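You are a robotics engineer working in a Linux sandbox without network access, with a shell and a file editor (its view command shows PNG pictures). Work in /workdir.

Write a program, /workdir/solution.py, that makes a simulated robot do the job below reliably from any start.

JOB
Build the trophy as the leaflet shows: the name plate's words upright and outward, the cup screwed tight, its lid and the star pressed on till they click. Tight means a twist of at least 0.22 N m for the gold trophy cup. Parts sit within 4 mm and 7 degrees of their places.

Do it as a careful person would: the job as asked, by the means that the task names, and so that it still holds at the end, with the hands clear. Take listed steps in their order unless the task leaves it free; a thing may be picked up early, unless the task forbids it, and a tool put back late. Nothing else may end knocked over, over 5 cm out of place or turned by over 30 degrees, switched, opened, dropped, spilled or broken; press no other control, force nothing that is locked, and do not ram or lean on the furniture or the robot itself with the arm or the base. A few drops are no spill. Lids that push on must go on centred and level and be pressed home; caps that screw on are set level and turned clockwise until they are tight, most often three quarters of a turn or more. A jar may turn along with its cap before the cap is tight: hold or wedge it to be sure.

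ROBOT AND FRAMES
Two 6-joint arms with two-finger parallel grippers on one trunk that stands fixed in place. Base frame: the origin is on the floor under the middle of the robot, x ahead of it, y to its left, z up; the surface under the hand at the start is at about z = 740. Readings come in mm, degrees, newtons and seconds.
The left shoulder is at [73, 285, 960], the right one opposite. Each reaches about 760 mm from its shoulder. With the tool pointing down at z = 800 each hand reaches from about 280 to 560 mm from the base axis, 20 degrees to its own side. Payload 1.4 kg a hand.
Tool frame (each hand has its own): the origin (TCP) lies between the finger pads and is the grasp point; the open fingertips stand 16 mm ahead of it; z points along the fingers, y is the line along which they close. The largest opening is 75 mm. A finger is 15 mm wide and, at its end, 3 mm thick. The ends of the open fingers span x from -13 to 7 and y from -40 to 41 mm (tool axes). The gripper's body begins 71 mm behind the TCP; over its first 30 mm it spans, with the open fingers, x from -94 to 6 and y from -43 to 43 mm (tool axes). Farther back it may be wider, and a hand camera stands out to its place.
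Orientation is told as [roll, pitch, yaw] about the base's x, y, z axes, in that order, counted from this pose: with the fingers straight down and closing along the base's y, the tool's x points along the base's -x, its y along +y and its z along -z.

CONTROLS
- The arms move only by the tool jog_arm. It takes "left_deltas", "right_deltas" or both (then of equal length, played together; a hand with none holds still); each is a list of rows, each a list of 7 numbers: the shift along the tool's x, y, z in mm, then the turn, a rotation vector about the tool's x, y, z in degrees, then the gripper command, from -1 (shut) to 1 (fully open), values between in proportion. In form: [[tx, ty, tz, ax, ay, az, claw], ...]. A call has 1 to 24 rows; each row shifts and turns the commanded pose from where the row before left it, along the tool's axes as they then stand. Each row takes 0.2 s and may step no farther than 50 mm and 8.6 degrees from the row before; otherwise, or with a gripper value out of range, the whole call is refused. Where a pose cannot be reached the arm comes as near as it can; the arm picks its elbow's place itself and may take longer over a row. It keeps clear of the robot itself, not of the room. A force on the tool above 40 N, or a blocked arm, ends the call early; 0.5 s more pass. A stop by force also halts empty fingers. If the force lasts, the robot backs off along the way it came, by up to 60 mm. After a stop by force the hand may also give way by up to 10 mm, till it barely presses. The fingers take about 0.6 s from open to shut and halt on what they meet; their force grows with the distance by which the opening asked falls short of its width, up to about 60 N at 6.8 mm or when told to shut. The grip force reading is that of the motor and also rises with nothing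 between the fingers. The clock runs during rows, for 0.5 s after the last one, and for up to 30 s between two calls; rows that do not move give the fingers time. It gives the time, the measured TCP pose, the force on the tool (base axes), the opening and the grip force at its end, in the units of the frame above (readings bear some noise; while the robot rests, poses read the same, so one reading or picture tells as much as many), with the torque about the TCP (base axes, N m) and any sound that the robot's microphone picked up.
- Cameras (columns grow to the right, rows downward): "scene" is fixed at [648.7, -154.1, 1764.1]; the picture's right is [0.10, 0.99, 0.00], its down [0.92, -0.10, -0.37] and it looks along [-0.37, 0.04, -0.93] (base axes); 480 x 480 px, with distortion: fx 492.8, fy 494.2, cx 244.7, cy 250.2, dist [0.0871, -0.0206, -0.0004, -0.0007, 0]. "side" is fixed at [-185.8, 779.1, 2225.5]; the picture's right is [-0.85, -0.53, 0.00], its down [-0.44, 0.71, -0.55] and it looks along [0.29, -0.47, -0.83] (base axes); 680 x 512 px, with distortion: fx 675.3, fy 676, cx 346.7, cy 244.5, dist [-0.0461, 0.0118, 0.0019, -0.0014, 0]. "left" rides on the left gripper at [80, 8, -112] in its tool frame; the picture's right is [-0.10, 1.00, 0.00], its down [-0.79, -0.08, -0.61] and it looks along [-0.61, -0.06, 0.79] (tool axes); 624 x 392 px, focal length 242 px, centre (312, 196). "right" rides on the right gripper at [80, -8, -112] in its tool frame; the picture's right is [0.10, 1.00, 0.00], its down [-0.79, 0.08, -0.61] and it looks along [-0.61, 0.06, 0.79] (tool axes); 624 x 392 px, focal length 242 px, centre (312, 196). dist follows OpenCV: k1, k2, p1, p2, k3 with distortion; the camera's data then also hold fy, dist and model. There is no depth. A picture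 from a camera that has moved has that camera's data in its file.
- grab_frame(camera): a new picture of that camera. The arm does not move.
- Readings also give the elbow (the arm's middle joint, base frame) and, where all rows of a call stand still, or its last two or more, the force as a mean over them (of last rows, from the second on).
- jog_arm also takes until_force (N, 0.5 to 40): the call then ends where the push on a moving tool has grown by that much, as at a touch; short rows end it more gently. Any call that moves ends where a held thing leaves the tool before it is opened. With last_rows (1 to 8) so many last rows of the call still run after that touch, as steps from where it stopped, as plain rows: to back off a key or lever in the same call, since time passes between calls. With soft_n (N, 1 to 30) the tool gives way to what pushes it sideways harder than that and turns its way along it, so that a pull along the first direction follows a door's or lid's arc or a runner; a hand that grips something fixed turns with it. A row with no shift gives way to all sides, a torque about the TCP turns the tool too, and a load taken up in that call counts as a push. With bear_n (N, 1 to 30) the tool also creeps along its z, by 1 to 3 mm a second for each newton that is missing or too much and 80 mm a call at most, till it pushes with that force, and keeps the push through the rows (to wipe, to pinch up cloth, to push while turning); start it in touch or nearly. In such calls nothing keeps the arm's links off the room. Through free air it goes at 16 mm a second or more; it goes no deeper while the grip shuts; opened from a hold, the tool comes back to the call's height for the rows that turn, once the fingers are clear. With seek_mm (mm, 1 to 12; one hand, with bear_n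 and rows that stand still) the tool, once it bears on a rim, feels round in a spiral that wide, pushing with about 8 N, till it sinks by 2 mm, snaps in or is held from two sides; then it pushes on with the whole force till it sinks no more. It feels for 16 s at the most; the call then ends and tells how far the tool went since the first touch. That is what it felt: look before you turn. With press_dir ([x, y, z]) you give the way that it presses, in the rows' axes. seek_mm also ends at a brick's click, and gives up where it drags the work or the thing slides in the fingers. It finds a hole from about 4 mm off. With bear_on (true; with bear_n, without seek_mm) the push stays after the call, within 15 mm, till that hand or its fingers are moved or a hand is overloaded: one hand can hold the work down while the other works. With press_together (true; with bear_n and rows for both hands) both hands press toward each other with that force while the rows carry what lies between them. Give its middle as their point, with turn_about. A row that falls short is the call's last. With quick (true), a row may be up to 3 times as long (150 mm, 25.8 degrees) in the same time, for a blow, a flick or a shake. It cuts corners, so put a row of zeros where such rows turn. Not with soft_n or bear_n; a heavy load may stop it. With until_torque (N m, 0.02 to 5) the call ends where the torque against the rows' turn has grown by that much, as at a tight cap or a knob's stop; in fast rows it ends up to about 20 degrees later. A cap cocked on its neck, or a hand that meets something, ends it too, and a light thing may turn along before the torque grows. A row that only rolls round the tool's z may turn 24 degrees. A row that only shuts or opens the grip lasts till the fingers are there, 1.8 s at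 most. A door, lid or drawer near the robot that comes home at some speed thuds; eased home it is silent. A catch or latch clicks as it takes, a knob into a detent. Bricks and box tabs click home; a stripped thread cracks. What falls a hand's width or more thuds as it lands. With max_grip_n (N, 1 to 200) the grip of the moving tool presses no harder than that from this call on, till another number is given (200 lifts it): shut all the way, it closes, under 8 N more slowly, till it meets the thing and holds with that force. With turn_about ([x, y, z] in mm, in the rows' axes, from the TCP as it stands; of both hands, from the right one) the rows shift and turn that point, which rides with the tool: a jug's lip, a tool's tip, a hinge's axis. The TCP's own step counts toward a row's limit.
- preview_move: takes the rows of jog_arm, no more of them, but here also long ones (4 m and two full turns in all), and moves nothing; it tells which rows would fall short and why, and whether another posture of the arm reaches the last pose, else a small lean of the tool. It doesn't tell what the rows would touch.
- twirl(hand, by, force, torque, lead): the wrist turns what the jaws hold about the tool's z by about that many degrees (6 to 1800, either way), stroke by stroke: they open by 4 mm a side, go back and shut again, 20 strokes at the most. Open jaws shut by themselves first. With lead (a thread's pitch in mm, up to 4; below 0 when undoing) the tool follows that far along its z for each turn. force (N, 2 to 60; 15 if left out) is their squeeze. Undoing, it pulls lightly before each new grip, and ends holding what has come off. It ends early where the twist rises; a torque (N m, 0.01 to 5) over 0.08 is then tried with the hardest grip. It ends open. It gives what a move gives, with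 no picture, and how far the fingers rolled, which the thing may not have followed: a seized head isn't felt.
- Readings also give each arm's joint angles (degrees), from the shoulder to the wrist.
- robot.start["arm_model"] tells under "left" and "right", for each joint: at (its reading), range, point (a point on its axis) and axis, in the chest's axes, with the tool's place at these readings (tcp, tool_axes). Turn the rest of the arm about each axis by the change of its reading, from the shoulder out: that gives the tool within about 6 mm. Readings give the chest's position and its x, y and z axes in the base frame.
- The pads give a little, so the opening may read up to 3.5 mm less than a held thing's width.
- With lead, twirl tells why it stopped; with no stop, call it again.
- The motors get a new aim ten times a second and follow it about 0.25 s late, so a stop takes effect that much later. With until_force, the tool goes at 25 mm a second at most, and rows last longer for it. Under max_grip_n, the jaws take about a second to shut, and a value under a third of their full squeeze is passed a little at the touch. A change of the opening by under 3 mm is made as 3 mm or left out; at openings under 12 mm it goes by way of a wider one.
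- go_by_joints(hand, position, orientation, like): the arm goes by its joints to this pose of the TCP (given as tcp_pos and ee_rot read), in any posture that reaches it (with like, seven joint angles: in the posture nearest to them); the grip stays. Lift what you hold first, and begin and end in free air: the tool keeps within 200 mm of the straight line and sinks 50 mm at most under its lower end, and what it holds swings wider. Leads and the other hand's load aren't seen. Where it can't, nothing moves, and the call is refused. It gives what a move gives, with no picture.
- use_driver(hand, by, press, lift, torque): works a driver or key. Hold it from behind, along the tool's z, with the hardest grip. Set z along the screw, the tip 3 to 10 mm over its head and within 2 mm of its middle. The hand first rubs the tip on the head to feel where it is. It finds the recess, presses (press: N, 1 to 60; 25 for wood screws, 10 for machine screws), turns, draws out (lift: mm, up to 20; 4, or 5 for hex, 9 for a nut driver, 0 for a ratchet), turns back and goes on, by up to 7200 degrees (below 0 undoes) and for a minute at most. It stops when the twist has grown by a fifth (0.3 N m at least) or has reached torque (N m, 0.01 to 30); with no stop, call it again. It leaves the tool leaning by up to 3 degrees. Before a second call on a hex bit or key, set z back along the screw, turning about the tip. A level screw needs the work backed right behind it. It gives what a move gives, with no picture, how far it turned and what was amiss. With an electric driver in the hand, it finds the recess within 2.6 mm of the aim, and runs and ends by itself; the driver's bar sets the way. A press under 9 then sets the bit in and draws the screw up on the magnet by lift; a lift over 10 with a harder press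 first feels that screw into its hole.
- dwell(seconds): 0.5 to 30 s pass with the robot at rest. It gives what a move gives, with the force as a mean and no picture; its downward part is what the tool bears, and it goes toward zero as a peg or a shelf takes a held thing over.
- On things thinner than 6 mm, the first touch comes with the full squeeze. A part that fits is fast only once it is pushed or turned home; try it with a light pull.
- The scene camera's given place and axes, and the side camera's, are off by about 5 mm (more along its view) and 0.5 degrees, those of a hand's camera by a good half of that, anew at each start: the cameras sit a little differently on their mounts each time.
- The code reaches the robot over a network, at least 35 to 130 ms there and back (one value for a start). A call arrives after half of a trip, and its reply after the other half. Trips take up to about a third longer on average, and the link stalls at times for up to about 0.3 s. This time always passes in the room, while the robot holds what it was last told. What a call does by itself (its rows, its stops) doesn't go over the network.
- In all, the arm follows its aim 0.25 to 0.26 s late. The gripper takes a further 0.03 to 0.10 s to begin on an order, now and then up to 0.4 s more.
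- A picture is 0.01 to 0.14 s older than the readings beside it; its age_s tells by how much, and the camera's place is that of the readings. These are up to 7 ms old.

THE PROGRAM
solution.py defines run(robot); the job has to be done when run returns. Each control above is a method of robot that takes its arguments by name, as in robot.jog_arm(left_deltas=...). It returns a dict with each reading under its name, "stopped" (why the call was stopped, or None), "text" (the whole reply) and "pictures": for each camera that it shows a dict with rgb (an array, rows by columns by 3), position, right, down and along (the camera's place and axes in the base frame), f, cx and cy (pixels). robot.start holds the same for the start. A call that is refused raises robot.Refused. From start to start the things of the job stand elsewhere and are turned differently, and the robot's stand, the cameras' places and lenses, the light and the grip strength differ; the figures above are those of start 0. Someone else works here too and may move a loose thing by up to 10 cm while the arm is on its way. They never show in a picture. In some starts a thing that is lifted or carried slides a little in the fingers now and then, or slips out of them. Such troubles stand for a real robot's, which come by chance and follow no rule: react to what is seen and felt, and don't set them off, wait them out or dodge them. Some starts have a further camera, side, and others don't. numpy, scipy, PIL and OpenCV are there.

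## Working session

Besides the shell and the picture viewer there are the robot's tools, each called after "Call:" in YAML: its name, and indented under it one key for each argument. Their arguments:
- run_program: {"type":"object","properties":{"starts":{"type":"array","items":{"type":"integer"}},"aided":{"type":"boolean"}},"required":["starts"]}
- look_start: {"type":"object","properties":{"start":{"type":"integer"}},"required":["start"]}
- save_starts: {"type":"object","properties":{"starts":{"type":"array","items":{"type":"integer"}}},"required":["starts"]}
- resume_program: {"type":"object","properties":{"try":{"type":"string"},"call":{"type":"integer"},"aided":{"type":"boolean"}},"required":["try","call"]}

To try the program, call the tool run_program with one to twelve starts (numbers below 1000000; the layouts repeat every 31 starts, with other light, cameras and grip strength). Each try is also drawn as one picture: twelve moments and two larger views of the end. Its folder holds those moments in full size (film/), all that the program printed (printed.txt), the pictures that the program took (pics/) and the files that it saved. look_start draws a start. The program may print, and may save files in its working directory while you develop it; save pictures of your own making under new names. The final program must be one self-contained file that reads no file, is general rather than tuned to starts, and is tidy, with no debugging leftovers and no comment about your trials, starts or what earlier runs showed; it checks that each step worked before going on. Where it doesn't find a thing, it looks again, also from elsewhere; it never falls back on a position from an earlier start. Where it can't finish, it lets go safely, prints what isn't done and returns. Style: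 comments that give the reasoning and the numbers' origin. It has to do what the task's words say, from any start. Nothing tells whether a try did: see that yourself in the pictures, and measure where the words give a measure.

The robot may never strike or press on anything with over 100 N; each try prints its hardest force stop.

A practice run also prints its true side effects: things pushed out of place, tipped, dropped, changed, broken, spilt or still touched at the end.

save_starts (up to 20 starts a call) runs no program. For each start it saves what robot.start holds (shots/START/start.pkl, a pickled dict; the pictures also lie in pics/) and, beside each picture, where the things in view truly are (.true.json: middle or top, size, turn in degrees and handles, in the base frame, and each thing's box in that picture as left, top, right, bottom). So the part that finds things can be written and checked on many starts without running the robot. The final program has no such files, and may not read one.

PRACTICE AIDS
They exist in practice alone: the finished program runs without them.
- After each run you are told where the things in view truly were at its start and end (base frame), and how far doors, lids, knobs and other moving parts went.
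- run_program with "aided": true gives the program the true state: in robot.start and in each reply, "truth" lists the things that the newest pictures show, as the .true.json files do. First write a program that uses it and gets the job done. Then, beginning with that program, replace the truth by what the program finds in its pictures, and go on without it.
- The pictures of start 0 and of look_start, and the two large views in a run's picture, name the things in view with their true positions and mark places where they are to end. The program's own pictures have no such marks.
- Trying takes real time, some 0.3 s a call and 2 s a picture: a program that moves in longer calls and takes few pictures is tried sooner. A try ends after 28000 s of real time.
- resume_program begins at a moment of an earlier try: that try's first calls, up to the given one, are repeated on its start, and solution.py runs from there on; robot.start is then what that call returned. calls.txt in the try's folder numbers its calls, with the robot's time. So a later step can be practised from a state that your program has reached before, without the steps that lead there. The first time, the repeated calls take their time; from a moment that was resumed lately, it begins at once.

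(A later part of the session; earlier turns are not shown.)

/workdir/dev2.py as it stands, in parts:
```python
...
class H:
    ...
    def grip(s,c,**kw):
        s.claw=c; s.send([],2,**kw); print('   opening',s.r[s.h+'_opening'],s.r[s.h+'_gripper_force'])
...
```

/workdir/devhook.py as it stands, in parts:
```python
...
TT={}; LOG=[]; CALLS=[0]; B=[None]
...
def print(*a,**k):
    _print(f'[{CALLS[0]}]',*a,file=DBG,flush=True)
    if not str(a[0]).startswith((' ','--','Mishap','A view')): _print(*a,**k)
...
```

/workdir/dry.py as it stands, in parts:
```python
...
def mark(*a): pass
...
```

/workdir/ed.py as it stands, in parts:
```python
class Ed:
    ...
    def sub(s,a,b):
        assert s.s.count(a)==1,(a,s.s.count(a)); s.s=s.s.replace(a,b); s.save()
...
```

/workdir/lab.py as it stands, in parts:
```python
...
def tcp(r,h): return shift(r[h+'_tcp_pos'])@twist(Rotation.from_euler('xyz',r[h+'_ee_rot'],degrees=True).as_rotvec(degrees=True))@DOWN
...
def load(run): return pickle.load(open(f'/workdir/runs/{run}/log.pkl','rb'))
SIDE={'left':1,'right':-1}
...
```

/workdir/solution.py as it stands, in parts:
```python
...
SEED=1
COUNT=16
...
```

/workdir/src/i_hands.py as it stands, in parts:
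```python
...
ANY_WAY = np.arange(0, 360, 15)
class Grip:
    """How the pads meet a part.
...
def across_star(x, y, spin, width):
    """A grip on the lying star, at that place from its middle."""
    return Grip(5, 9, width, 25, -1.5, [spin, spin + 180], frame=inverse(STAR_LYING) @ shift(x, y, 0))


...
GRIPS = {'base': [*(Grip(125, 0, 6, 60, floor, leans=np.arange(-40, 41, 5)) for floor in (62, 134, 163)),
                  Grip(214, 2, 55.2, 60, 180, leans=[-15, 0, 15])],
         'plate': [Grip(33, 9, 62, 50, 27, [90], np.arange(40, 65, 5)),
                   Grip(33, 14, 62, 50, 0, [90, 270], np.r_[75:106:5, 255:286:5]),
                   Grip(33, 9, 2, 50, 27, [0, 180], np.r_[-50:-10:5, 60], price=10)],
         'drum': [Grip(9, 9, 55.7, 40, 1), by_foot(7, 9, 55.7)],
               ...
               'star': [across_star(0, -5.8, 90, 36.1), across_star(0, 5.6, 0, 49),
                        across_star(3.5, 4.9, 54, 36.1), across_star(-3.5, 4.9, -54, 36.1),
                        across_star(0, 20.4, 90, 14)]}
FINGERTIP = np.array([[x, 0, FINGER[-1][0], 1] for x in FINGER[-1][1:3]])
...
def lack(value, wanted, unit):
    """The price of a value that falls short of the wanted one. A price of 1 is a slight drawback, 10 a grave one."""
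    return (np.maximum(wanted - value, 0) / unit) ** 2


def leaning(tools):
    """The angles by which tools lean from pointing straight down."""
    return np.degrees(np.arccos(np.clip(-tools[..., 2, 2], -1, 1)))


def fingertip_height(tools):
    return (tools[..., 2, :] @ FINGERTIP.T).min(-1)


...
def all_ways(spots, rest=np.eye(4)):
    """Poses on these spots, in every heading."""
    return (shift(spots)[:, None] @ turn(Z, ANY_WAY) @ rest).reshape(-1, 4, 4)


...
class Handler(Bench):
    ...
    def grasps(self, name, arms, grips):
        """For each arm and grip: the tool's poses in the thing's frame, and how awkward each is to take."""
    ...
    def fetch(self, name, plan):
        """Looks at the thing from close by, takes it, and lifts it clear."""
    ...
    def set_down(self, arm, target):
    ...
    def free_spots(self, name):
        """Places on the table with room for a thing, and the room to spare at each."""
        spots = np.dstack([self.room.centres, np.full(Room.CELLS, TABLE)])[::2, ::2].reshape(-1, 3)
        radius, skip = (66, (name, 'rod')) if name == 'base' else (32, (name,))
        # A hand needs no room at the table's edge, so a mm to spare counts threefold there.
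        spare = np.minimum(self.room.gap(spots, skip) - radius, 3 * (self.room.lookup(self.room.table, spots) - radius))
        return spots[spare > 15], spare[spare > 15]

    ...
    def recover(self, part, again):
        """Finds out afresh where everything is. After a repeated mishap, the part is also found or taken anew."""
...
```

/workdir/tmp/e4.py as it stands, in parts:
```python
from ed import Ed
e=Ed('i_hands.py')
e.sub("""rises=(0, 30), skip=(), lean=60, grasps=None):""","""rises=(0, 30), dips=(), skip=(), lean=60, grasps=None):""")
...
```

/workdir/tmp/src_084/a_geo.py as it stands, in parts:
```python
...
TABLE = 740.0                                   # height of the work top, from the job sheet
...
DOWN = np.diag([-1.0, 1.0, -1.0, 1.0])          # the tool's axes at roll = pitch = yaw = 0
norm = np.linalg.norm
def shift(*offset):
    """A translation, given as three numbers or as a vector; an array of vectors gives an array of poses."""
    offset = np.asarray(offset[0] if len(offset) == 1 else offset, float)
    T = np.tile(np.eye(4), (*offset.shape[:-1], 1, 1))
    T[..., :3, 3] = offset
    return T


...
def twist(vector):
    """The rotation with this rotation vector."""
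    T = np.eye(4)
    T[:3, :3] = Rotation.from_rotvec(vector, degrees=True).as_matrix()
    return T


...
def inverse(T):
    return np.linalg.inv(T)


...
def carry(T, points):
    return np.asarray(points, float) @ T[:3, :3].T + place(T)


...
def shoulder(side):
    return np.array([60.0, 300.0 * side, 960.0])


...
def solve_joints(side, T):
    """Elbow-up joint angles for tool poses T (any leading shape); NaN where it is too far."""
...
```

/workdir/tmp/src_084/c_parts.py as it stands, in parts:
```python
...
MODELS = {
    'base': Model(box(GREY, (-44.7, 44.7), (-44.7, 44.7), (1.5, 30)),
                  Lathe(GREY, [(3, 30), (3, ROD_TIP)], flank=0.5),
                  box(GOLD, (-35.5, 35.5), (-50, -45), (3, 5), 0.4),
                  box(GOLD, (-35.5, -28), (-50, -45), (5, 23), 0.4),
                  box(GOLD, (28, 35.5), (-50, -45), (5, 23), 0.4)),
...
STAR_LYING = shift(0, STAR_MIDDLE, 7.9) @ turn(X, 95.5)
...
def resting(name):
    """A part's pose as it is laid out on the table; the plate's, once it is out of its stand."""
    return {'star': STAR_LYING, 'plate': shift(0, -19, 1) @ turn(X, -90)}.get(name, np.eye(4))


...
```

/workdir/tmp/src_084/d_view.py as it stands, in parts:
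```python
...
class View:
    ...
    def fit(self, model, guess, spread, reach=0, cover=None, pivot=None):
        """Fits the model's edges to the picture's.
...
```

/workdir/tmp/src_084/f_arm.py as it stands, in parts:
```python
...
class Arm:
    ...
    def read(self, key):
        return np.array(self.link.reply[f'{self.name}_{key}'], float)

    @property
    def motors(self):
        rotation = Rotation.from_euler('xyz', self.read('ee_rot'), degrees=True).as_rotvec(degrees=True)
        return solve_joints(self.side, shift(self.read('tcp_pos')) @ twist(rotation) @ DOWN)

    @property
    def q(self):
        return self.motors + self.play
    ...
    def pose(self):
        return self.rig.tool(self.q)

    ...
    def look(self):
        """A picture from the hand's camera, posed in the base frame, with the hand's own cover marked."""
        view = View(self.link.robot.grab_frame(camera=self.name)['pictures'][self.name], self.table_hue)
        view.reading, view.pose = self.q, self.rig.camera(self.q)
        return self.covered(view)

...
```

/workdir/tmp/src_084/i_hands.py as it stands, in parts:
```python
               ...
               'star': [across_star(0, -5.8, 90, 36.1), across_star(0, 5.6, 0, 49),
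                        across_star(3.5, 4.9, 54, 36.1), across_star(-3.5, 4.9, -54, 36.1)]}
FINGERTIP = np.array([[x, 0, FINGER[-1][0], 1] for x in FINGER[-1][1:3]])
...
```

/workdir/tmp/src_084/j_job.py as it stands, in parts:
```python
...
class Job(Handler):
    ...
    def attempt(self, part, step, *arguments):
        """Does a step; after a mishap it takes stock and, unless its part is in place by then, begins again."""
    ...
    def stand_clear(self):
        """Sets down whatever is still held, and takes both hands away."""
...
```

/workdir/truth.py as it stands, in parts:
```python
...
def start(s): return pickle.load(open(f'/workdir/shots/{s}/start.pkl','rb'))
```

Call:
run_program:
  starts: [5103,5105,5109,5112,5115,5118]
  aided: true

```text
start 5103: the program ran to its end; ended at 540 s after 337 calls; force stops 0; side effects: none; picture: runs/085_start5103/film.png
truly, at the start (base frame, mm): trophy base middle [495.0, -37.0, 824.0], turned -39.0 degrees; silver name plate middle [570.0, 187.0, 763.0], turned -112.0 degrees; white marble drum middle [435.0, 226.0, 749.0], turned -83.0 degrees; gold column dish middle [309.0, -208.0, 746.0], turned -158.0 degrees; blue column middle [372.0, 302.0, 775.0], turned 83.0 degrees; silver column top middle [320.0, -96.0, 748.0], turned -124.0 degrees; gold cup stem middle [275.0, 34.0, 754.0], turned 49.0 degrees; gold trophy cup middle [618.0, -105.0, 769.0], turned 59.0 degrees; gold cup lid middle [485.0, -309.0, 755.0], turned -164.0 degrees; red star middle [464.0, 343.0, 746.0], turned -39.0 degrees; parts stand middle [561.0, 164.0, 747.0], turned -112.0 degrees
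truly, at the end (base frame, mm): trophy base middle [495.0, -37.0, 824.0], turned -39.0 degrees; silver name plate middle [570.0, 187.0, 763.0], turned -112.0 degrees; white marble drum middle [435.0, 226.0, 749.0], turned -83.0 degrees; gold column dish middle [309.0, -208.0, 746.0], turned -158.0 degrees; blue column middle [372.0, 302.0, 775.0], turned 83.0 degrees; silver column top middle [320.0, -96.0, 748.0], turned -124.0 degrees; gold cup stem middle [275.0, 34.0, 754.0], turned 49.0 degrees; gold trophy cup middle [618.0, -105.0, 769.0], turned 59.0 degrees; gold cup lid middle [485.0, -309.0, 755.0], turned -164.0 degrees; red star middle [749.0, 417.0, 746.0], turned 0.0 degrees
lost not to be found: star

start 5105: the program ran to its end; ended at 405 s after 259 calls; force stops 0; side effects: none; picture: runs/085_start5105/film.png
truly, at the start (base frame, mm): trophy base middle [410.0, -79.0, 824.0], turned -96.0 degrees; silver name plate middle [623.0, 91.0, 763.0], turned -97.0 degrees; white marble drum middle [544.0, 210.0, 749.0], turned 159.0 degrees; gold column dish middle [548.0, -315.0, 746.0], turned -60.0 degrees; blue column middle [537.0, -49.0, 775.0], turned 159.0 degrees; silver column top middle [432.0, -342.0, 748.0], turned 148.0 degrees; gold cup stem middle [541.0, 39.0, 754.0], turned 3.0 degrees; gold trophy cup middle [598.0, -461.0, 769.0], turned 111.0 degrees; gold cup lid middle [497.0, -197.0, 755.0], turned -87.0 degrees; red star middle [636.0, -95.0, 746.0], turned -34.0 degrees; parts stand middle [621.0, 66.0, 747.0], turned -97.0 degrees
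truly, at the end (base frame, mm): trophy base middle [410.0, -79.0, 824.0], turned -96.0 degrees; silver name plate middle [623.0, 91.0, 763.0], turned -97.0 degrees; white marble drum middle [544.0, 210.0, 749.0], turned 159.0 degrees; gold column dish middle [548.0, -315.0, 746.0], turned -60.0 degrees; blue column middle [537.0, -49.0, 775.0], turned 159.0 degrees; silver column top middle [432.0, -342.0, 748.0], turned 148.0 degrees; gold cup stem middle [541.0, 39.0, 754.0], turned 3.0 degrees; gold trophy cup middle [511.0, -424.0, 769.0], turned 104.0 degrees; gold cup lid middle [497.0, -197.0, 755.0], turned -87.0 degrees; red star middle [713.0, -405.0, 746.0], turned -75.0 degrees
lost the cup is not where it was

start 5109: the program ran to its end; ended at 598 s after 408 calls; force stops 0; side effects: none; picture: runs/085_start5109/film.png
truly, at the start (base frame, mm): trophy base middle [405.0, 18.0, 824.0], turned 56.0 degrees; silver name plate middle [599.0, 149.0, 763.0], turned -88.0 degrees; white marble drum middle [523.0, 87.0, 749.0], turned -87.0 degrees; gold column dish middle [414.0, -143.0, 746.0], turned -51.0 degrees; blue column middle [473.0, 342.0, 775.0], turned -118.0 degrees; silver column top middle [503.0, -221.0, 748.0], turned 16.0 degrees; gold cup stem middle [399.0, 211.0, 754.0], turned 32.0 degrees; gold trophy cup middle [573.0, -99.0, 769.0], turned 56.0 degrees; gold cup lid middle [614.0, -351.0, 755.0], turned 50.0 degrees; red star middle [343.0, 313.0, 746.0], turned -8.0 degrees; parts stand middle [601.0, 125.0, 747.0], turned -88.0 degrees
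truly, at the end (base frame, mm): trophy base middle [405.0, 18.0, 824.0], turned 56.0 degrees; silver name plate middle [599.0, 149.0, 763.0], turned -88.0 degrees; white marble drum middle [523.0, 87.0, 749.0], turned -87.0 degrees; gold column dish middle [414.0, -143.0, 746.0], turned -51.0 degrees; blue column middle [473.0, 342.0, 775.0], turned -118.0 degrees; silver column top middle [503.0, -221.0, 748.0], turned 16.0 degrees; gold cup stem middle [399.0, 211.0, 754.0], turned 32.0 degrees; gold trophy cup middle [573.0, -99.0, 769.0], turned 56.0 degrees; gold cup lid middle [614.0, -351.0, 755.0], turned 50.0 degrees; red star middle [674.0, -447.0, 746.0], turned -75.0 degrees

start 5112: the program ran to its end; ended at 650 s after 444 calls; force stops 0; side effects: none; picture: runs/085_start5112/film.png
truly, at the start (base frame, mm): trophy base middle [315.0, -37.0, 824.0], turned 121.0 degrees; silver name plate middle [422.0, 302.0, 763.0], turned -94.0 degrees; white marble drum middle [324.0, 248.0, 749.0], turned -131.0 degrees; gold column dish middle [438.0, -2.0, 746.0], turned 20.0 degrees; blue column middle [517.0, -40.0, 775.0], turned -9.0 degrees; silver column top middle [281.0, -193.0, 748.0], turned -50.0 degrees; gold cup stem middle [229.0, 289.0, 754.0], turned -172.0 degrees; gold trophy cup middle [516.0, -236.0, 769.0], turned 80.0 degrees; gold cup lid middle [326.0, -282.0, 755.0], turned 169.0 degrees; red star middle [388.0, -157.0, 746.0], turned -100.0 degrees; parts stand middle [420.0, 277.0, 747.0], turned -94.0 degrees
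truly, at the end (base frame, mm): trophy base middle [315.0, -37.0, 824.0], turned 121.0 degrees; silver name plate middle [422.0, 302.0, 763.0], turned -94.0 degrees; white marble drum middle [324.0, 248.0, 749.0], turned -131.0 degrees; gold column dish middle [438.0, -2.0, 746.0], turned 20.0 degrees; blue column middle [517.0, -40.0, 775.0], turned -9.0 degrees; silver column top middle [281.0, -193.0, 748.0], turned -50.0 degrees; gold cup stem middle [229.0, 289.0, 754.0], turned -172.0 degrees; gold trophy cup middle [516.0, -236.0, 769.0], turned 80.0 degrees; gold cup lid middle [326.0, -282.0, 755.0], turned 169.0 degrees; red star middle [274.0, 105.0, 746.0], turned 61.0 degrees; parts stand middle [420.0, 277.0, 747.0], turned -94.0 degrees

start 5115: the program ran to its end; ended at 336 s after 169 calls; force stops 0; side effects: none; picture: runs/085_start5115/film.png
truly, at the start (base frame, mm): trophy base middle [336.0, -165.0, 824.0], turned -98.0 degrees; silver name plate middle [467.0, 98.0, 763.0], turned -94.0 degrees; white marble drum middle [492.0, -92.0, 749.0], turned -76.0 degrees; gold column dish middle [357.0, -427.0, 746.0], turned -138.0 degrees; blue column middle [388.0, -14.0, 775.0], turned -54.0 degrees; silver column top middle [494.0, -197.0, 748.0], turned 39.0 degrees; gold cup stem middle [370.0, 120.0, 754.0], turned 31.0 degrees; gold trophy cup middle [231.0, -478.0, 769.0], turned -164.0 degrees; gold cup lid middle [263.0, -345.0, 755.0], turned -144.0 degrees; red star middle [226.0, 286.0, 746.0], turned -9.0 degrees; parts stand middle [466.0, 73.0, 747.0], turned -94.0 degrees; leaflet middle [663.0, -19.0, 873.0], turned -90.0 degrees
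truly, at the end (base frame, mm): trophy base middle [336.0, -165.0, 824.0], turned -98.0 degrees; silver name plate middle [467.0, 98.0, 763.0], turned -94.0 degrees; white marble drum middle [492.0, -92.0, 749.0], turned -76.0 degrees; gold column dish middle [357.0, -427.0, 746.0], turned -138.0 degrees; blue column middle [388.0, -14.0, 775.0], turned -54.0 degrees; silver column top middle [494.0, -197.0, 748.0], turned 39.0 degrees; gold cup stem middle [370.0, 120.0, 754.0], turned 31.0 degrees; gold trophy cup middle [231.0, -478.0, 769.0], turned -164.0 degrees; gold cup lid middle [263.0, -345.0, 755.0], turned -144.0 degrees; red star middle [741.0, 250.0, 746.0], turned -120.0 degrees; stock carton middle [726.0, 423.0, 785.0], turned -90.0 degrees; leaflet middle [663.0, -19.0, 873.0], turned -90.0 degrees; parts stand middle [466.0, 73.0, 747.0], turned -94.0 degrees
solution.py:467: RuntimeWarning: invalid value encountered in cast
  outline = cv2.convexHull(np.clip((self.pixels(P) - corner) * 8, -3e4, 3e4).astype(np.int32))
experiment>move>fetch>close_on>fit>contour>edges>edges>segment ValueError('cannot convert float NaN to integer')

start 5118: the program ran to its end; ended at 587 s after 407 calls; force stops 0; side effects: none; picture: runs/085_start5118/film.png
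truly, at the start (base frame, mm): trophy base middle [511.0, 78.0, 824.0], turned 71.0 degrees; silver name plate middle [656.0, 66.0, 763.0], turned -67.0 degrees; white marble drum middle [535.0, -41.0, 749.0], turned 146.0 degrees; gold column dish middle [569.0, -241.0, 746.0], turned -12.0 degrees; blue column middle [426.0, 221.0, 775.0], turned 158.0 degrees; silver column top middle [546.0, -432.0, 748.0], turned -72.0 degrees; gold cup stem middle [416.0, 288.0, 754.0], turned 175.0 degrees; gold trophy cup middle [409.0, -117.0, 769.0], turned 80.0 degrees; gold cup lid middle [653.0, -246.0, 755.0], turned 17.0 degrees; red star middle [501.0, 229.0, 746.0], turned -135.0 degrees
truly, at the end (base frame, mm): trophy base middle [511.0, 78.0, 824.0], turned 71.0 degrees; silver name plate middle [656.0, 66.0, 763.0], turned -67.0 degrees; white marble drum middle [535.0, -41.0, 749.0], turned 146.0 degrees; gold column dish middle [569.0, -241.0, 746.0], turned -12.0 degrees; blue column middle [426.0, 221.0, 775.0], turned 158.0 degrees; silver column top middle [546.0, -432.0, 748.0], turned -72.0 degrees; gold cup stem middle [416.0, 288.0, 754.0], turned 175.0 degrees; gold trophy cup middle [409.0, -117.0, 769.0], turned 80.0 degrees; gold cup lid middle [653.0, -246.0, 755.0], turned 17.0 degrees; red star middle [705.0, 320.0, 746.0], turned -76.0 degrees
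```

```bash
cd /workdir; for f in runs/085_*/dbg.txt; do echo "== $f"; grep "GRIP\|Mishap" $f | sed 's/^\[[0-9]*\] *//; s/GRIP //' | cut -c1-125; done; grep -A22 Traceback runs/085_start5115/dbg.txt | grep -v "\^\^\|~~" | cut -c1-150 | tail -12
```

```text
== runs/085_start5103/dbg.txt
3 N 12.0 q2 120 lean 40 tip -0.3 ahead -0.2 0.6 0.9 sup 0.57 yaw 0 ok 48.3
3 N 25.0 q2 46 lean 40 tip 0.5 ahead -1.6 1.4 0.5 sup 0.69 yaw 0 ok 47.9
3 N 25.0 q2 59 lean 35 tip -2.0 ahead -0.3 3.0 4.2 sup 0.66 yaw 0 ok 47.9
3 N 25.0 q2 47 lean 35 tip -1.4 ahead 0.1 -1.3 -0.4 sup 0.61 yaw -2 ok 47.9
Mishap the left arm cannot reach that far
3 N 12.0 q2 147 lean 30 tip 3.1 ahead -2.4 -3.1 -4.9 sup 0.65 yaw 0 ok 48.3
3 N 12.0 q2 49 lean 31 tip -1.0 ahead -1.9 -1.3 -1.4 sup 0.68 yaw 0 ok 48.3
3 N 12.0 q2 53 lean 30 tip -2.1 ahead -1.0 -1.5 0.0 sup 0.65 yaw 0 ok 48.3
5 N 25.0 q2 60 lean 36 tip 1.4 ahead -2.1 -0.1 -5.8 sup 0.6 yaw 1 ok 35.7
5 N 25.0 q2 63 lean 45 tip -0.0 ahead -1.2 0.5 -0.7 sup 0.6 yaw 0 ok 35.9
5 N 12.0 q2 43 lean 46 tip 1.9 ahead -3.2 1.2 -11.4 sup 0.59 yaw 0 FAILED 0.0 moved [36.  7.  0.]
Mishap the fingers did not close on the star as they should
== runs/085_start5105/dbg.txt
4 N 12.0 q2 63 lean 41 tip 0.4 ahead -3.0 0.5 -1.6 sup 0.68 yaw 0 ok 35.1
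4 N 12.0 q2 40 lean 40 tip -2.6 ahead -1.8 3.9 4.7 sup 0.62 yaw 0 ok 35.4
4 N 7.0 q2 51 lean 40 tip -1.2 ahead -2.0 3.2 2.4 sup 0.67 yaw 1 ok 35.4
4 N 25.0 q2 38 lean 41 tip 0.6 ahead -2.7 2.2 -2.4 sup 0.62 yaw 0 ok 35.1
4 N 25.0 q2 48 lean 41 tip 1.1 ahead -3.6 0.9 -5.1 sup 0.61 yaw 0 ok 34.8
4 N 25.0 q2 41 lean 35 tip -3.1 ahead -1.1 3.0 4.4 sup 0.59 yaw -1 ok 34.8
4 N 25.0 q2 50 lean 35 tip -1.9 ahead -1.0 2.6 2.0 sup 0.59 yaw -1 ok 34.8
4 N 25.0 q2 59 lean 45 tip -1.9 ahead -2.4 0.8 1.6 sup 0.62 yaw 0 ok 35.4
4 N 12.0 q2 48 lean 46 tip -0.1 ahead -4.3 1.3 -0.9 sup 0.6 yaw 0 FAILED 18.6 moved [ 8. -3.  0.]
Mishap the fingers did not close on the star as they should
== runs/085_start5109/dbg.txt
2 N 25.0 q2 40 lean 45 tip 1.2 ahead -0.9 -2.4 -4.0 sup 0.6 yaw 0 ok 35.1
2 N 12.0 q2 47 lean 41 tip 3.8 ahead -4.2 -4.6 -11.9 sup 0.57 yaw 0 ok 35.1
2 N 25.0 q2 47 lean 29 tip -0.3 ahead 1.9 2.7 2.9 sup 0.63 yaw 0 ok 35.1
2 N 12.0 q2 60 lean 35 tip -0.5 ahead 1.4 0.7 0.5 sup 0.62 yaw 0 ok 35.5
2 N 25.0 q2 58 lean 41 tip 1.9 ahead -2.8 -4.5 -8.8 sup 0.6 yaw 1 ok 34.8
2 N 12.0 q2 49 lean 40 tip 1.8 ahead -1.5 -0.8 -5.4 sup 0.62 yaw 0 ok 35.5
2 N 12.0 q2 53 lean 35 tip -0.1 ahead -0.0 -0.8 -0.4 sup 0.6 yaw 0 ok 35.1
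2 N 25.0 q2 37 lean 36 tip -0.3 ahead -4.1 -4.0 -2.3 sup 0.61 yaw 0 ok 34.8
2 N 12.0 q2 52 lean 31 tip 0.2 ahead -3.0 -2.6 -2.6 sup 0.65 yaw 0 ok 35.1
2 N 12.0 q2 72 lean 40 tip 1.0 ahead -0.1 -1.7 -3.4 sup 0.56 yaw 0 ok 35.1
2 N 25.0 q2 50 lean 40 tip -0.2 ahead -1.7 -1.6 -1.5 sup 0.58 yaw 0 ok 35.1
2 N 25.0 q2 47 lean 41 tip 0.9 ahead -2.9 -2.1 -2.9 sup 0.59 yaw 0 ok 35.1
2 N 7.0 q2 72 lean 40 tip -0.4 ahead 1.0 1.0 2.0 sup 0.64 yaw -1 ok 35.1
2 N 7.0 q2 39 lean 40 tip 1.0 ahead -2.7 -1.9 -3.1 sup 0.57 yaw 0 ok 35.1
4 N 12.0 q2 47 lean 40 tip 0.1 ahead -0.3 0.7 0.5 sup 0.63 yaw 0 ok 35.9
4 N 25.0 q2 39 lean 35 tip -0.3 ahead -2.0 0.5 1.0 sup 0.64 yaw 0 ok 35.1
== runs/085_start5112/dbg.txt
5 N 25.0 q2 142 lean 40 tip 1.4 ahead -0.2 -0.7 -1.7 sup 0.56 yaw -1 ok 35.4
5 N 12.0 q2 36 lean 41 tip -0.0 ahead -2.6 -0.5 -1.2 sup 0.58 yaw 0 ok 36.0
5 N 12.0 q2 64 lean 40 tip -2.1 ahead 0.4 1.3 2.7 sup 0.6 yaw 0 ok 36.0
5 N 12.0 q2 51 lean 40 tip 0.3 ahead -2.8 -1.5 -2.0 sup 0.62 yaw -1 ok 35.7
5 N 12.0 q2 55 lean 45 tip -2.1 ahead -1.2 1.3 1.7 sup 0.6 yaw -1 ok 35.7
5 N 12.0 q2 28 lean 46 tip -0.3 ahead -4.7 -2.5 -2.9 sup 0.57 yaw 0 ok 35.4
5 N 7.0 q2 60 lean 35 tip -1.2 ahead -1.8 -0.7 -0.3 sup 0.63 yaw -1 ok 36.3
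2 N 7.0 q2 50 lean 35 tip -0.6 ahead -2.9 -0.9 -0.2 sup 0.56 yaw 0 ok 35.4
Mishap the right arm stopped: stopped in row 5 (right hand): the held thing left the tool; the commanded pose is now the meas
3 N 7.0 q2 39 lean 40 tip -1.9 ahead 0.0 1.3 2.0 sup 0.57 yaw 0 ok 48.3
3 N 12.0 q2 55 lean 40 tip 1.5 ahead -0.9 -0.4 -1.6 sup 0.62 yaw 0 ok 48.3
3 N 12.0 q2 41 lean 40 tip 0.3 ahead -1.3 -0.4 -0.9 sup 0.56 yaw -1 ok 48.3
3 N 25.0 q2 36 lean 30 tip -2.2 ahead -0.9 0.3 1.1 sup 0.57 yaw -1 ok 48.0
3 N 25.0 q2 56 lean 35 tip -1.5 ahead -1.5 -0.8 0.5 sup 0.57 yaw -2 ok 48.0
3 N 25.0 q2 34 lean 35 tip -3.8 ahead -1.0 -0.2 0.8 sup 0.59 yaw 0 ok 48.0
3 N 25.0 q2 42 lean 35 tip -2.5 ahead -0.9 0.3 1.7 sup 0.62 yaw 0 ok 48.0
3 N 12.0 q2 59 lean 40 tip -0.7 ahead -1.9 -2.4 -2.1 sup 0.53 yaw -1 ok 48.3
Mishap the right arm cannot reach that far
== runs/085_start5115/dbg.txt
6 N 25.0 q2 144 lean 20 tip 5.0 ahead 1.5 0.6 1.3 sup 0.79 yaw 0 FAILED 21.1 moved [ 0. -1.  0.]
Mishap the fingers did not close on the star as they should
3 N 7.0 q2 121 lean 25 tip 5.8 ahead -0.2 -0.5 -0.2 sup 0.8 yaw 0 ok 48.3
4 N 7.0 q2 76 lean 40 tip -2.2 ahead -0.5 2.9 4.0 sup 0.56 yaw -1 FAILED 48.3 moved [101. -20.   0.]
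Mishap the left arm stopped: stopped in row 1 (left hand): the held thing left the tool; the commanded pose is now the measur
== runs/085_start5118/dbg.txt
4 N 12.0 q2 91 lean 45 tip 0.9 ahead 0.5 -0.7 -0.7 sup 0.58 yaw 0 ok 35.3
4 N 25.0 q2 43 lean 45 tip -1.3 ahead -1.1 -0.7 0.0 sup 0.55 yaw -1 ok 35.0
4 N 25.0 q2 62 lean 40 tip -1.1 ahead -0.5 -0.3 0.3 sup 0.65 yaw 0 ok 35.7
4 N 12.0 q2 59 lean 45 tip -1.1 ahead -1.3 -1.0 -0.8 sup 0.53 yaw 0 ok 35.7
4 N 12.0 q2 46 lean 45 tip -1.6 ahead -1.9 -1.1 -0.0 sup 0.52 yaw -1 ok 35.7
4 N 12.0 q2 62 lean 40 tip 0.7 ahead -1.6 0.8 0.1 sup 0.57 yaw 0 ok 35.7
4 N 12.0 q2 54 lean 46 tip 4.6 ahead -4.8 -5.8 -17.9 sup 0.6 yaw 0 ok 36.0
2 N 25.0 q2 45 lean 45 tip -1.1 ahead 0.7 2.2 3.5 sup 0.54 yaw 0 ok 35.0
2 N 25.0 q2 40 lean 40 tip -1.3 ahead -0.2 0.7 2.7 sup 0.58 yaw -1 ok 35.0
2 N 7.0 q2 57 lean 40 tip 0.0 ahead -3.2 -3.0 -2.7 sup 0.58 yaw 0 FAILED 29.0 moved [-1.  3.  0.]
Mishap the fingers did not close on the star as they should
4 N 25.0 q2 41 lean 40 tip -1.2 ahead -0.8 0.6 1.8 sup 0.59 yaw 0 ok 35.0
4 N 7.0 q2 51 lean 45 tip -1.1 ahead -0.7 0.1 1.3 sup 0.63 yaw 0 ok 35.3
4 N 12.0 q2 47 lean 45 tip -1.4 ahead -1.1 -1.0 -0.1 sup 0.66 yaw 0 ok 35.7
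4 N 7.0 q2 41 lean 35 tip -0.7 ahead -0.4 0.5 1.2 sup 0.63 yaw 0 ok 36.0
2 N 12.0 q2 40 lean 30 tip -0.3 ahead 0.6 1.3 1.4 sup 0.64 yaw 0 ok 35.3
2 N 12.0 q2 68 lean 40 tip -0.4 ahead 0.2 -0.5 -0.1 sup 0.57 yaw 2 ok 35.3
    self.fetch(name, plan)
  File "solution.py", line 1866, in fetch
    self.close_on(arm, name, plan.grip, pose, goal)
  File "solution.py", line 2646, in close_on
    view=arm.look(); fit=view.fit(MODELS[name],pose,(10,10,1.5,.15,.15,8),12)
  File "solution.py", line 560, in fit
    E = self.contour(model, T, cover)
  File "solution.py", line 502, in contour
    E = model.edges(eye, 2.5 * norm(eye - model.middle) / self.f)
  File "solution.py", line 313, in edges
    E = piece.edges(carry(inverse(T), eye), step)
  File "solution.py", line 247, in edges
```

```bash
cd /workdir && python - <<'E'
from ed import Ed
e=Ed('i_hands.py')
e.sub('''across_star(-3.5, 4.9, -54, 36.1),
                        across_star(0, 20.4, 90, 14)]}''','''across_star(-3.5, 4.9, -54, 36.1)]}''')
e=Ed('f_arm.py')
e.sub('''    def motors(self):
        rotation = Rotation.from_euler('xyz', self.read('ee_rot'), degrees=True).as_rotvec(degrees=True)
        return solve_joints(self.side, shift(self.read('tcp_pos')) @ twist(rotation) @ DOWN)
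''','''    def motors(self):
        """The joint angles that give the tool's pose as read; of an arm at full stretch, its own readings."""
        rotation = Rotation.from_euler('xyz', self.read('ee_rot'), degrees=True).as_rotvec(degrees=True)
        q = solve_joints(self.side, shift(self.read('tcp_pos')) @ twist(rotation) @ DOWN)
        return q if np.isfinite(q).all() else np.delete(self.read('joint angles'), 2)
''')
E
python - <<'E'
from lab import *
D=load('085_start5115')
for e in D['log'][-9:]:
    if e['cam'] in SIDE: print(e['cam'],solve_joints(SIDE[e['cam']],tcp(e['r'],e['cam'])),np.delete(e['r'][e['cam']+'_joint angles'],2))
for m in D['moves'][-7:]: print(m['call'],m['path'][-1].round(0),m['cmd'].round(0),m['q'].round(0))
E
cat > x23.py <<'E'
def experiment(b):
    b.attempt(None,b.survey); mark('kit')
    rng=np.random.default_rng(int(abs(b.link.robot.start['left_tcp_pos'][0])*10)+SEED)
    close=b.close_on; S={}
    def close_on(arm,name,grip,pose,goal):
        if name!='star': return close(arm,name,grip,pose,goal)
        view=arm.look(); fit=view.fit(MODELS[name],pose,(10,10,1.5,.15,.15,8),12)
        fwd=arm.pose[:3,2]*[1,1,0]; fwd/=norm(fwd); want=carry(arm.pose@inverse(goal)@pose,grip.pads)+S['d']*fwd
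        offs=[round(float(-fwd@(carry(T,grip.pads)-want)),1) for T in (pose,fit.pose)]
        t0=np.array(TT['star']['centre'])
        info=('  GRIP',grip.k,'lean',round(float(leaning(arm.pose))),'q2',round(arm.q[2]),'tip',round(float(fingertip_height(arm.pose)-TABLE),1),'asked',round(S['d'],1),'deep',*offs)
        try: close(arm,name,grip,pose,goal)
        except Trouble:
            b.link.robot.grab_frame(camera='scene'); print(*info,'FAILED',round(arm.opening),'moved',round(fwd@(np.array(TT['star']['centre'])-t0))); raise
        print(*info,'ok',arm.width)
    b.close_on=close_on
    for k in range(COUNT):
        try:
            spots,spare=b.free_spots('star'); r=np.min([norm((spots-shoulder(a.side))[:,:2],axis=1) for a in b.arms],0)
            prices=((r-500)/25)**2+lack(spare,70,12)+rng.uniform(0,3,len(spots))+lack(420,abs(spots[:,1]),40)
            prices=np.repeat(prices,len(ANY_WAY))+rng.uniform(0,6,len(spots)*len(ANY_WAY))
            grips=[]; lean=rng.choice([25,35,45])
            for k,(x,y,spin,w) in enumerate([(0,-5.8,90,36.1),(3.5,4.9,54,36.1),(-3.5,4.9,-54,36.1),(0,5.6,0,49)]):
                grips.append(Grip(5,9,w,25,-1.5,[spin,spin+180],[lean],frame=inverse(STAR_LYING)@shift(x,y,0))); grips[-1].k=k
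            plan=b.plan('star',all_ways(spots,resting('star')),prices,grasps=b.grasps('star',b.arms,grips))
            if plan is None: S['d']=0; print('  none'); continue
            S['d']=d=rng.choice([-1,1])*rng.uniform(1.5,7); z=(b.poses['star']@plan.tool)[:3,2]*[1,1,0]
            plan=plan._replace(tool=inverse(b.poses['star'])@shift(d*z/norm(z))@b.poses['star']@plan.tool)
            b.fetch('star',plan); b.set_down(plan.arm,plan.target)
        except Trouble as t:
            print('Mishap',t); b.misses.clear()
            for a in b.arms:
                if a.held: a.grip=GRIPS['star'][1]
            for _ in range(3):
                try: b.recover(None,False); break
                except Trouble as t: print('  again',t)
            else: break
    b.stand_clear()
E
python build.py x23.py SEED=1 COUNT=22
```

```text
right [-25.31   7.58  95.02  66.79  90.38  -1.19] [-25.3   7.6  95.   66.8  90.4  -1.1]
right [-3.78 15.8  87.83 55.77 90.1   1.33] [-3.8 15.8 87.8 55.8 90.1  1.3]
right [-45.46  17.46  85.88  55.76  89.55  -1.17] [-45.4  17.4  86.   55.7  89.6  -1.1]
left [ 3.46 13.91 89.17 75.42 88.    0.16] [ 3.5 13.9 89.2 75.4 88.   0.2]
left [-16.11  22.88  80.41  64.67  89.17   1.75] [-16.1  22.8  80.4  64.7  89.2   1.8]
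left [22.65 21.89 81.91 64.02 87.98 -0.54] [22.7 21.8 81.9 64.  88.  -0.6]
left [68.84 -1.44 88.94 83.21 87.55 -2.73] [68.9 -1.4 88.9 83.3 87.6 -2.7]
left [ 5.33 63.86 62.73  6.29 97.81  8.29] [ 5.3 63.8 62.9  6.2 97.9  8.3]
left [ 5.17   nan   nan   nan 99.16  9.93] [ 5.2 90.6 16.3 25.6 99.1  9.9]
158 [69. -1. 89. 83. 88. -2.] [69. -2. 89. 84. 88. -3.] [69. -1. 89. 83. 88. -3.]
162 [ 5. 64. 63.  7. 97.  8.] [ 5. 65. 62.  6. 98.  8.] [ 5. 64. 63.  6. 98.  8.]
164 [  7.  63.  63.   8. 100.  11.] [  7.  62.  63.   8. 101.  11.] [  7.  64.  63.   8. 100.  11.]
165 [ 5. 83. 31. 20. 99. 10.] [ 5. 84. 30. 20. 99.  9.] [  5.  85.  29.  21. 100.  10.]
166 [ 5. 83. 31. 20. 99. 10.] [ 5. 82. 31. 19. 99. 10.] [ 5. 84. 28. 21. 99. 10.]
167 [ 5. 84. 28. 22. 99.  9.] [ 5. 84. 28. 22. 99.  9.] [ 5. 83. 29. 21. 99.  9.]
168 [ 5. 88. 22. 23. 99. 10.] [ 5. 89. 22. 22. 99. 10.] [ 5. nan nan nan 99. 10.]
```

Call:
run_program:
  starts: [5134,5140,5149,5153]
  aided: true

```text
start 5134: the program ran to its end; ended at 791 s after 567 calls; force stops 0; side effects: none; picture: runs/086_start5134/film.png
truly, at the start (base frame, mm): trophy base middle [495.0, -37.0, 824.0], turned -39.0 degrees; silver name plate middle [570.0, 187.0, 763.0], turned -112.0 degrees; white marble drum middle [435.0, 226.0, 749.0], turned -83.0 degrees; gold column dish middle [309.0, -208.0, 746.0], turned -158.0 degrees; blue column middle [372.0, 302.0, 775.0], turned 83.0 degrees; silver column top middle [320.0, -96.0, 748.0], turned -124.0 degrees; gold cup stem middle [275.0, 34.0, 754.0], turned 49.0 degrees; gold trophy cup middle [618.0, -105.0, 769.0], turned 59.0 degrees; gold cup lid middle [485.0, -309.0, 755.0], turned -164.0 degrees; red star middle [464.0, 343.0, 746.0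], turned -39.0 degrees; parts stand middle [561.0, 164.0, 747.0], turned -112.0 degrees
truly, at the end (base frame, mm): trophy base middle [495.0, -37.0, 824.0], turned -39.0 degrees; silver name plate middle [570.0, 187.0, 763.0], turned -112.0 degrees; white marble drum middle [435.0, 226.0, 749.0], turned -83.0 degrees; gold column dish middle [309.0, -208.0, 746.0], turned -158.0 degrees; blue column middle [372.0, 302.0, 775.0], turned 83.0 degrees; silver column top middle [320.0, -96.0, 748.0], turned -124.0 degrees; gold cup stem middle [275.0, 34.0, 754.0], turned 49.0 degrees; gold trophy cup middle [618.0, -105.0, 769.0], turned 59.0 degrees; gold cup lid middle [485.0, -309.0, 755.0], turned -164.0 degrees; red star middle [556.0, 366.0, 746.0], turned -44.0 degrees

start 5140: the program ran to its end; ended at 769 s after 553 calls; force stops 0; side effects: none; picture: runs/086_start5140/film.png
truly, at the start (base frame, mm): trophy base middle [405.0, 18.0, 824.0], turned 56.0 degrees; silver name plate middle [599.0, 149.0, 763.0], turned -88.0 degrees; white marble drum middle [523.0, 87.0, 749.0], turned -87.0 degrees; gold column dish middle [414.0, -143.0, 746.0], turned -51.0 degrees; blue column middle [473.0, 342.0, 775.0], turned -118.0 degrees; silver column top middle [503.0, -221.0, 748.0], turned 16.0 degrees; gold cup stem middle [399.0, 211.0, 754.0], turned 32.0 degrees; gold trophy cup middle [573.0, -99.0, 769.0], turned 56.0 degrees; gold cup lid middle [614.0, -351.0, 755.0], turned 50.0 degrees; red star middle [343.0, 313.0, 746.0], turned -8.0 degrees; parts stand middle [601.0, 125.0, 747.0], turned -88.0 degrees
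truly, at the end (base frame, mm): trophy base middle [405.0, 18.0, 824.0], turned 56.0 degrees; silver name plate middle [599.0, 149.0, 763.0], turned -88.0 degrees; white marble drum middle [523.0, 87.0, 749.0], turned -87.0 degrees; gold column dish middle [414.0, -143.0, 746.0], turned -51.0 degrees; blue column middle [473.0, 342.0, 775.0], turned -118.0 degrees; silver column top middle [503.0, -221.0, 748.0], turned 16.0 degrees; gold cup stem middle [399.0, 211.0, 754.0], turned 32.0 degrees; gold trophy cup middle [573.0, -99.0, 769.0], turned 56.0 degrees; gold cup lid middle [614.0, -351.0, 755.0], turned 50.0 degrees; red star middle [544.0, 438.0, 746.0], turned -135.0 degrees

start 5149: the program ran to its end; ended at 739 s after 544 calls; force stops 0; side effects: none; picture: runs/086_start5149/film.png
truly, at the start (base frame, mm): trophy base middle [511.0, 77.0, 824.0], turned 71.0 degrees; silver name plate middle [656.0, 66.0, 763.0], turned -67.0 degrees; white marble drum middle [535.0, -41.0, 749.0], turned 146.0 degrees; gold column dish middle [569.0, -242.0, 746.0], turned -12.0 degrees; blue column middle [426.0, 220.0, 775.0], turned 158.0 degrees; silver column top middle [546.0, -432.0, 748.0], turned -72.0 degrees; gold cup stem middle [417.0, 288.0, 754.0], turned 175.0 degrees; gold trophy cup middle [409.0, -118.0, 769.0], turned 80.0 degrees; gold cup lid middle [653.0, -246.0, 755.0], turned 17.0 degrees; red star middle [501.0, 229.0, 746.0], turned -135.0 degrees
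truly, at the end (base frame, mm): trophy base middle [511.0, 77.0, 824.0], turned 71.0 degrees; silver name plate middle [656.0, 66.0, 763.0], turned -67.0 degrees; white marble drum middle [535.0, -41.0, 749.0], turned 146.0 degrees; gold column dish middle [569.0, -242.0, 746.0], turned -12.0 degrees; blue column middle [426.0, 220.0, 775.0], turned 158.0 degrees; silver column top middle [546.0, -432.0, 748.0], turned -72.0 degrees; gold cup stem middle [417.0, 288.0, 754.0], turned 175.0 degrees; gold trophy cup middle [409.0, -118.0, 769.0], turned 80.0 degrees; gold cup lid middle [653.0, -246.0, 755.0], turned 17.0 degrees; red star middle [562.0, 363.0, 746.0], turned -119.0 degrees

start 5153: the program ran to its end; ended at 860 s after 592 calls; force stops 0; side effects: none; picture: runs/086_start5153/film.png
truly, at the start (base frame, mm): trophy base middle [500.0, -76.0, 824.0], turned -135.0 degrees; silver name plate middle [705.0, 24.0, 763.0], turned -120.0 degrees; white marble drum middle [520.0, 194.0, 749.0], turned -67.0 degrees; gold column dish middle [486.0, -213.0, 746.0], turned 164.0 degrees; blue column middle [610.0, -115.0, 775.0], turned -48.0 degrees; silver column top middle [354.0, -416.0, 748.0], turned -174.0 degrees; gold cup stem middle [430.0, -153.0, 754.0], turned 48.0 degrees; gold trophy cup middle [554.0, 47.0, 769.0], turned -149.0 degrees; gold cup lid middle [344.0, 4.0, 755.0], turned 115.0 degrees; red star middle [375.0, -92.0, 746.0], turned -45.0 degrees
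truly, at the end (base frame, mm): trophy base middle [500.0, -76.0, 824.0], turned -135.0 degrees; silver name plate middle [705.0, 24.0, 763.0], turned -120.0 degrees; white marble drum middle [520.0, 194.0, 749.0], turned -67.0 degrees; gold column dish middle [486.0, -213.0, 746.0], turned 164.0 degrees; blue column middle [610.0, -115.0, 775.0], turned -48.0 degrees; silver column top middle [354.0, -416.0, 748.0], turned -174.0 degrees; gold cup stem middle [430.0, -153.0, 754.0], turned 48.0 degrees; gold trophy cup middle [554.0, 47.0, 769.0], turned -149.0 degrees; gold cup lid middle [344.0, 4.0, 755.0], turned 115.0 degrees; red star middle [506.0, -472.0, 746.0], turned -31.0 degrees; ribbon spool middle [382.0, -693.0, 754.0], turned -128.0 degrees
```

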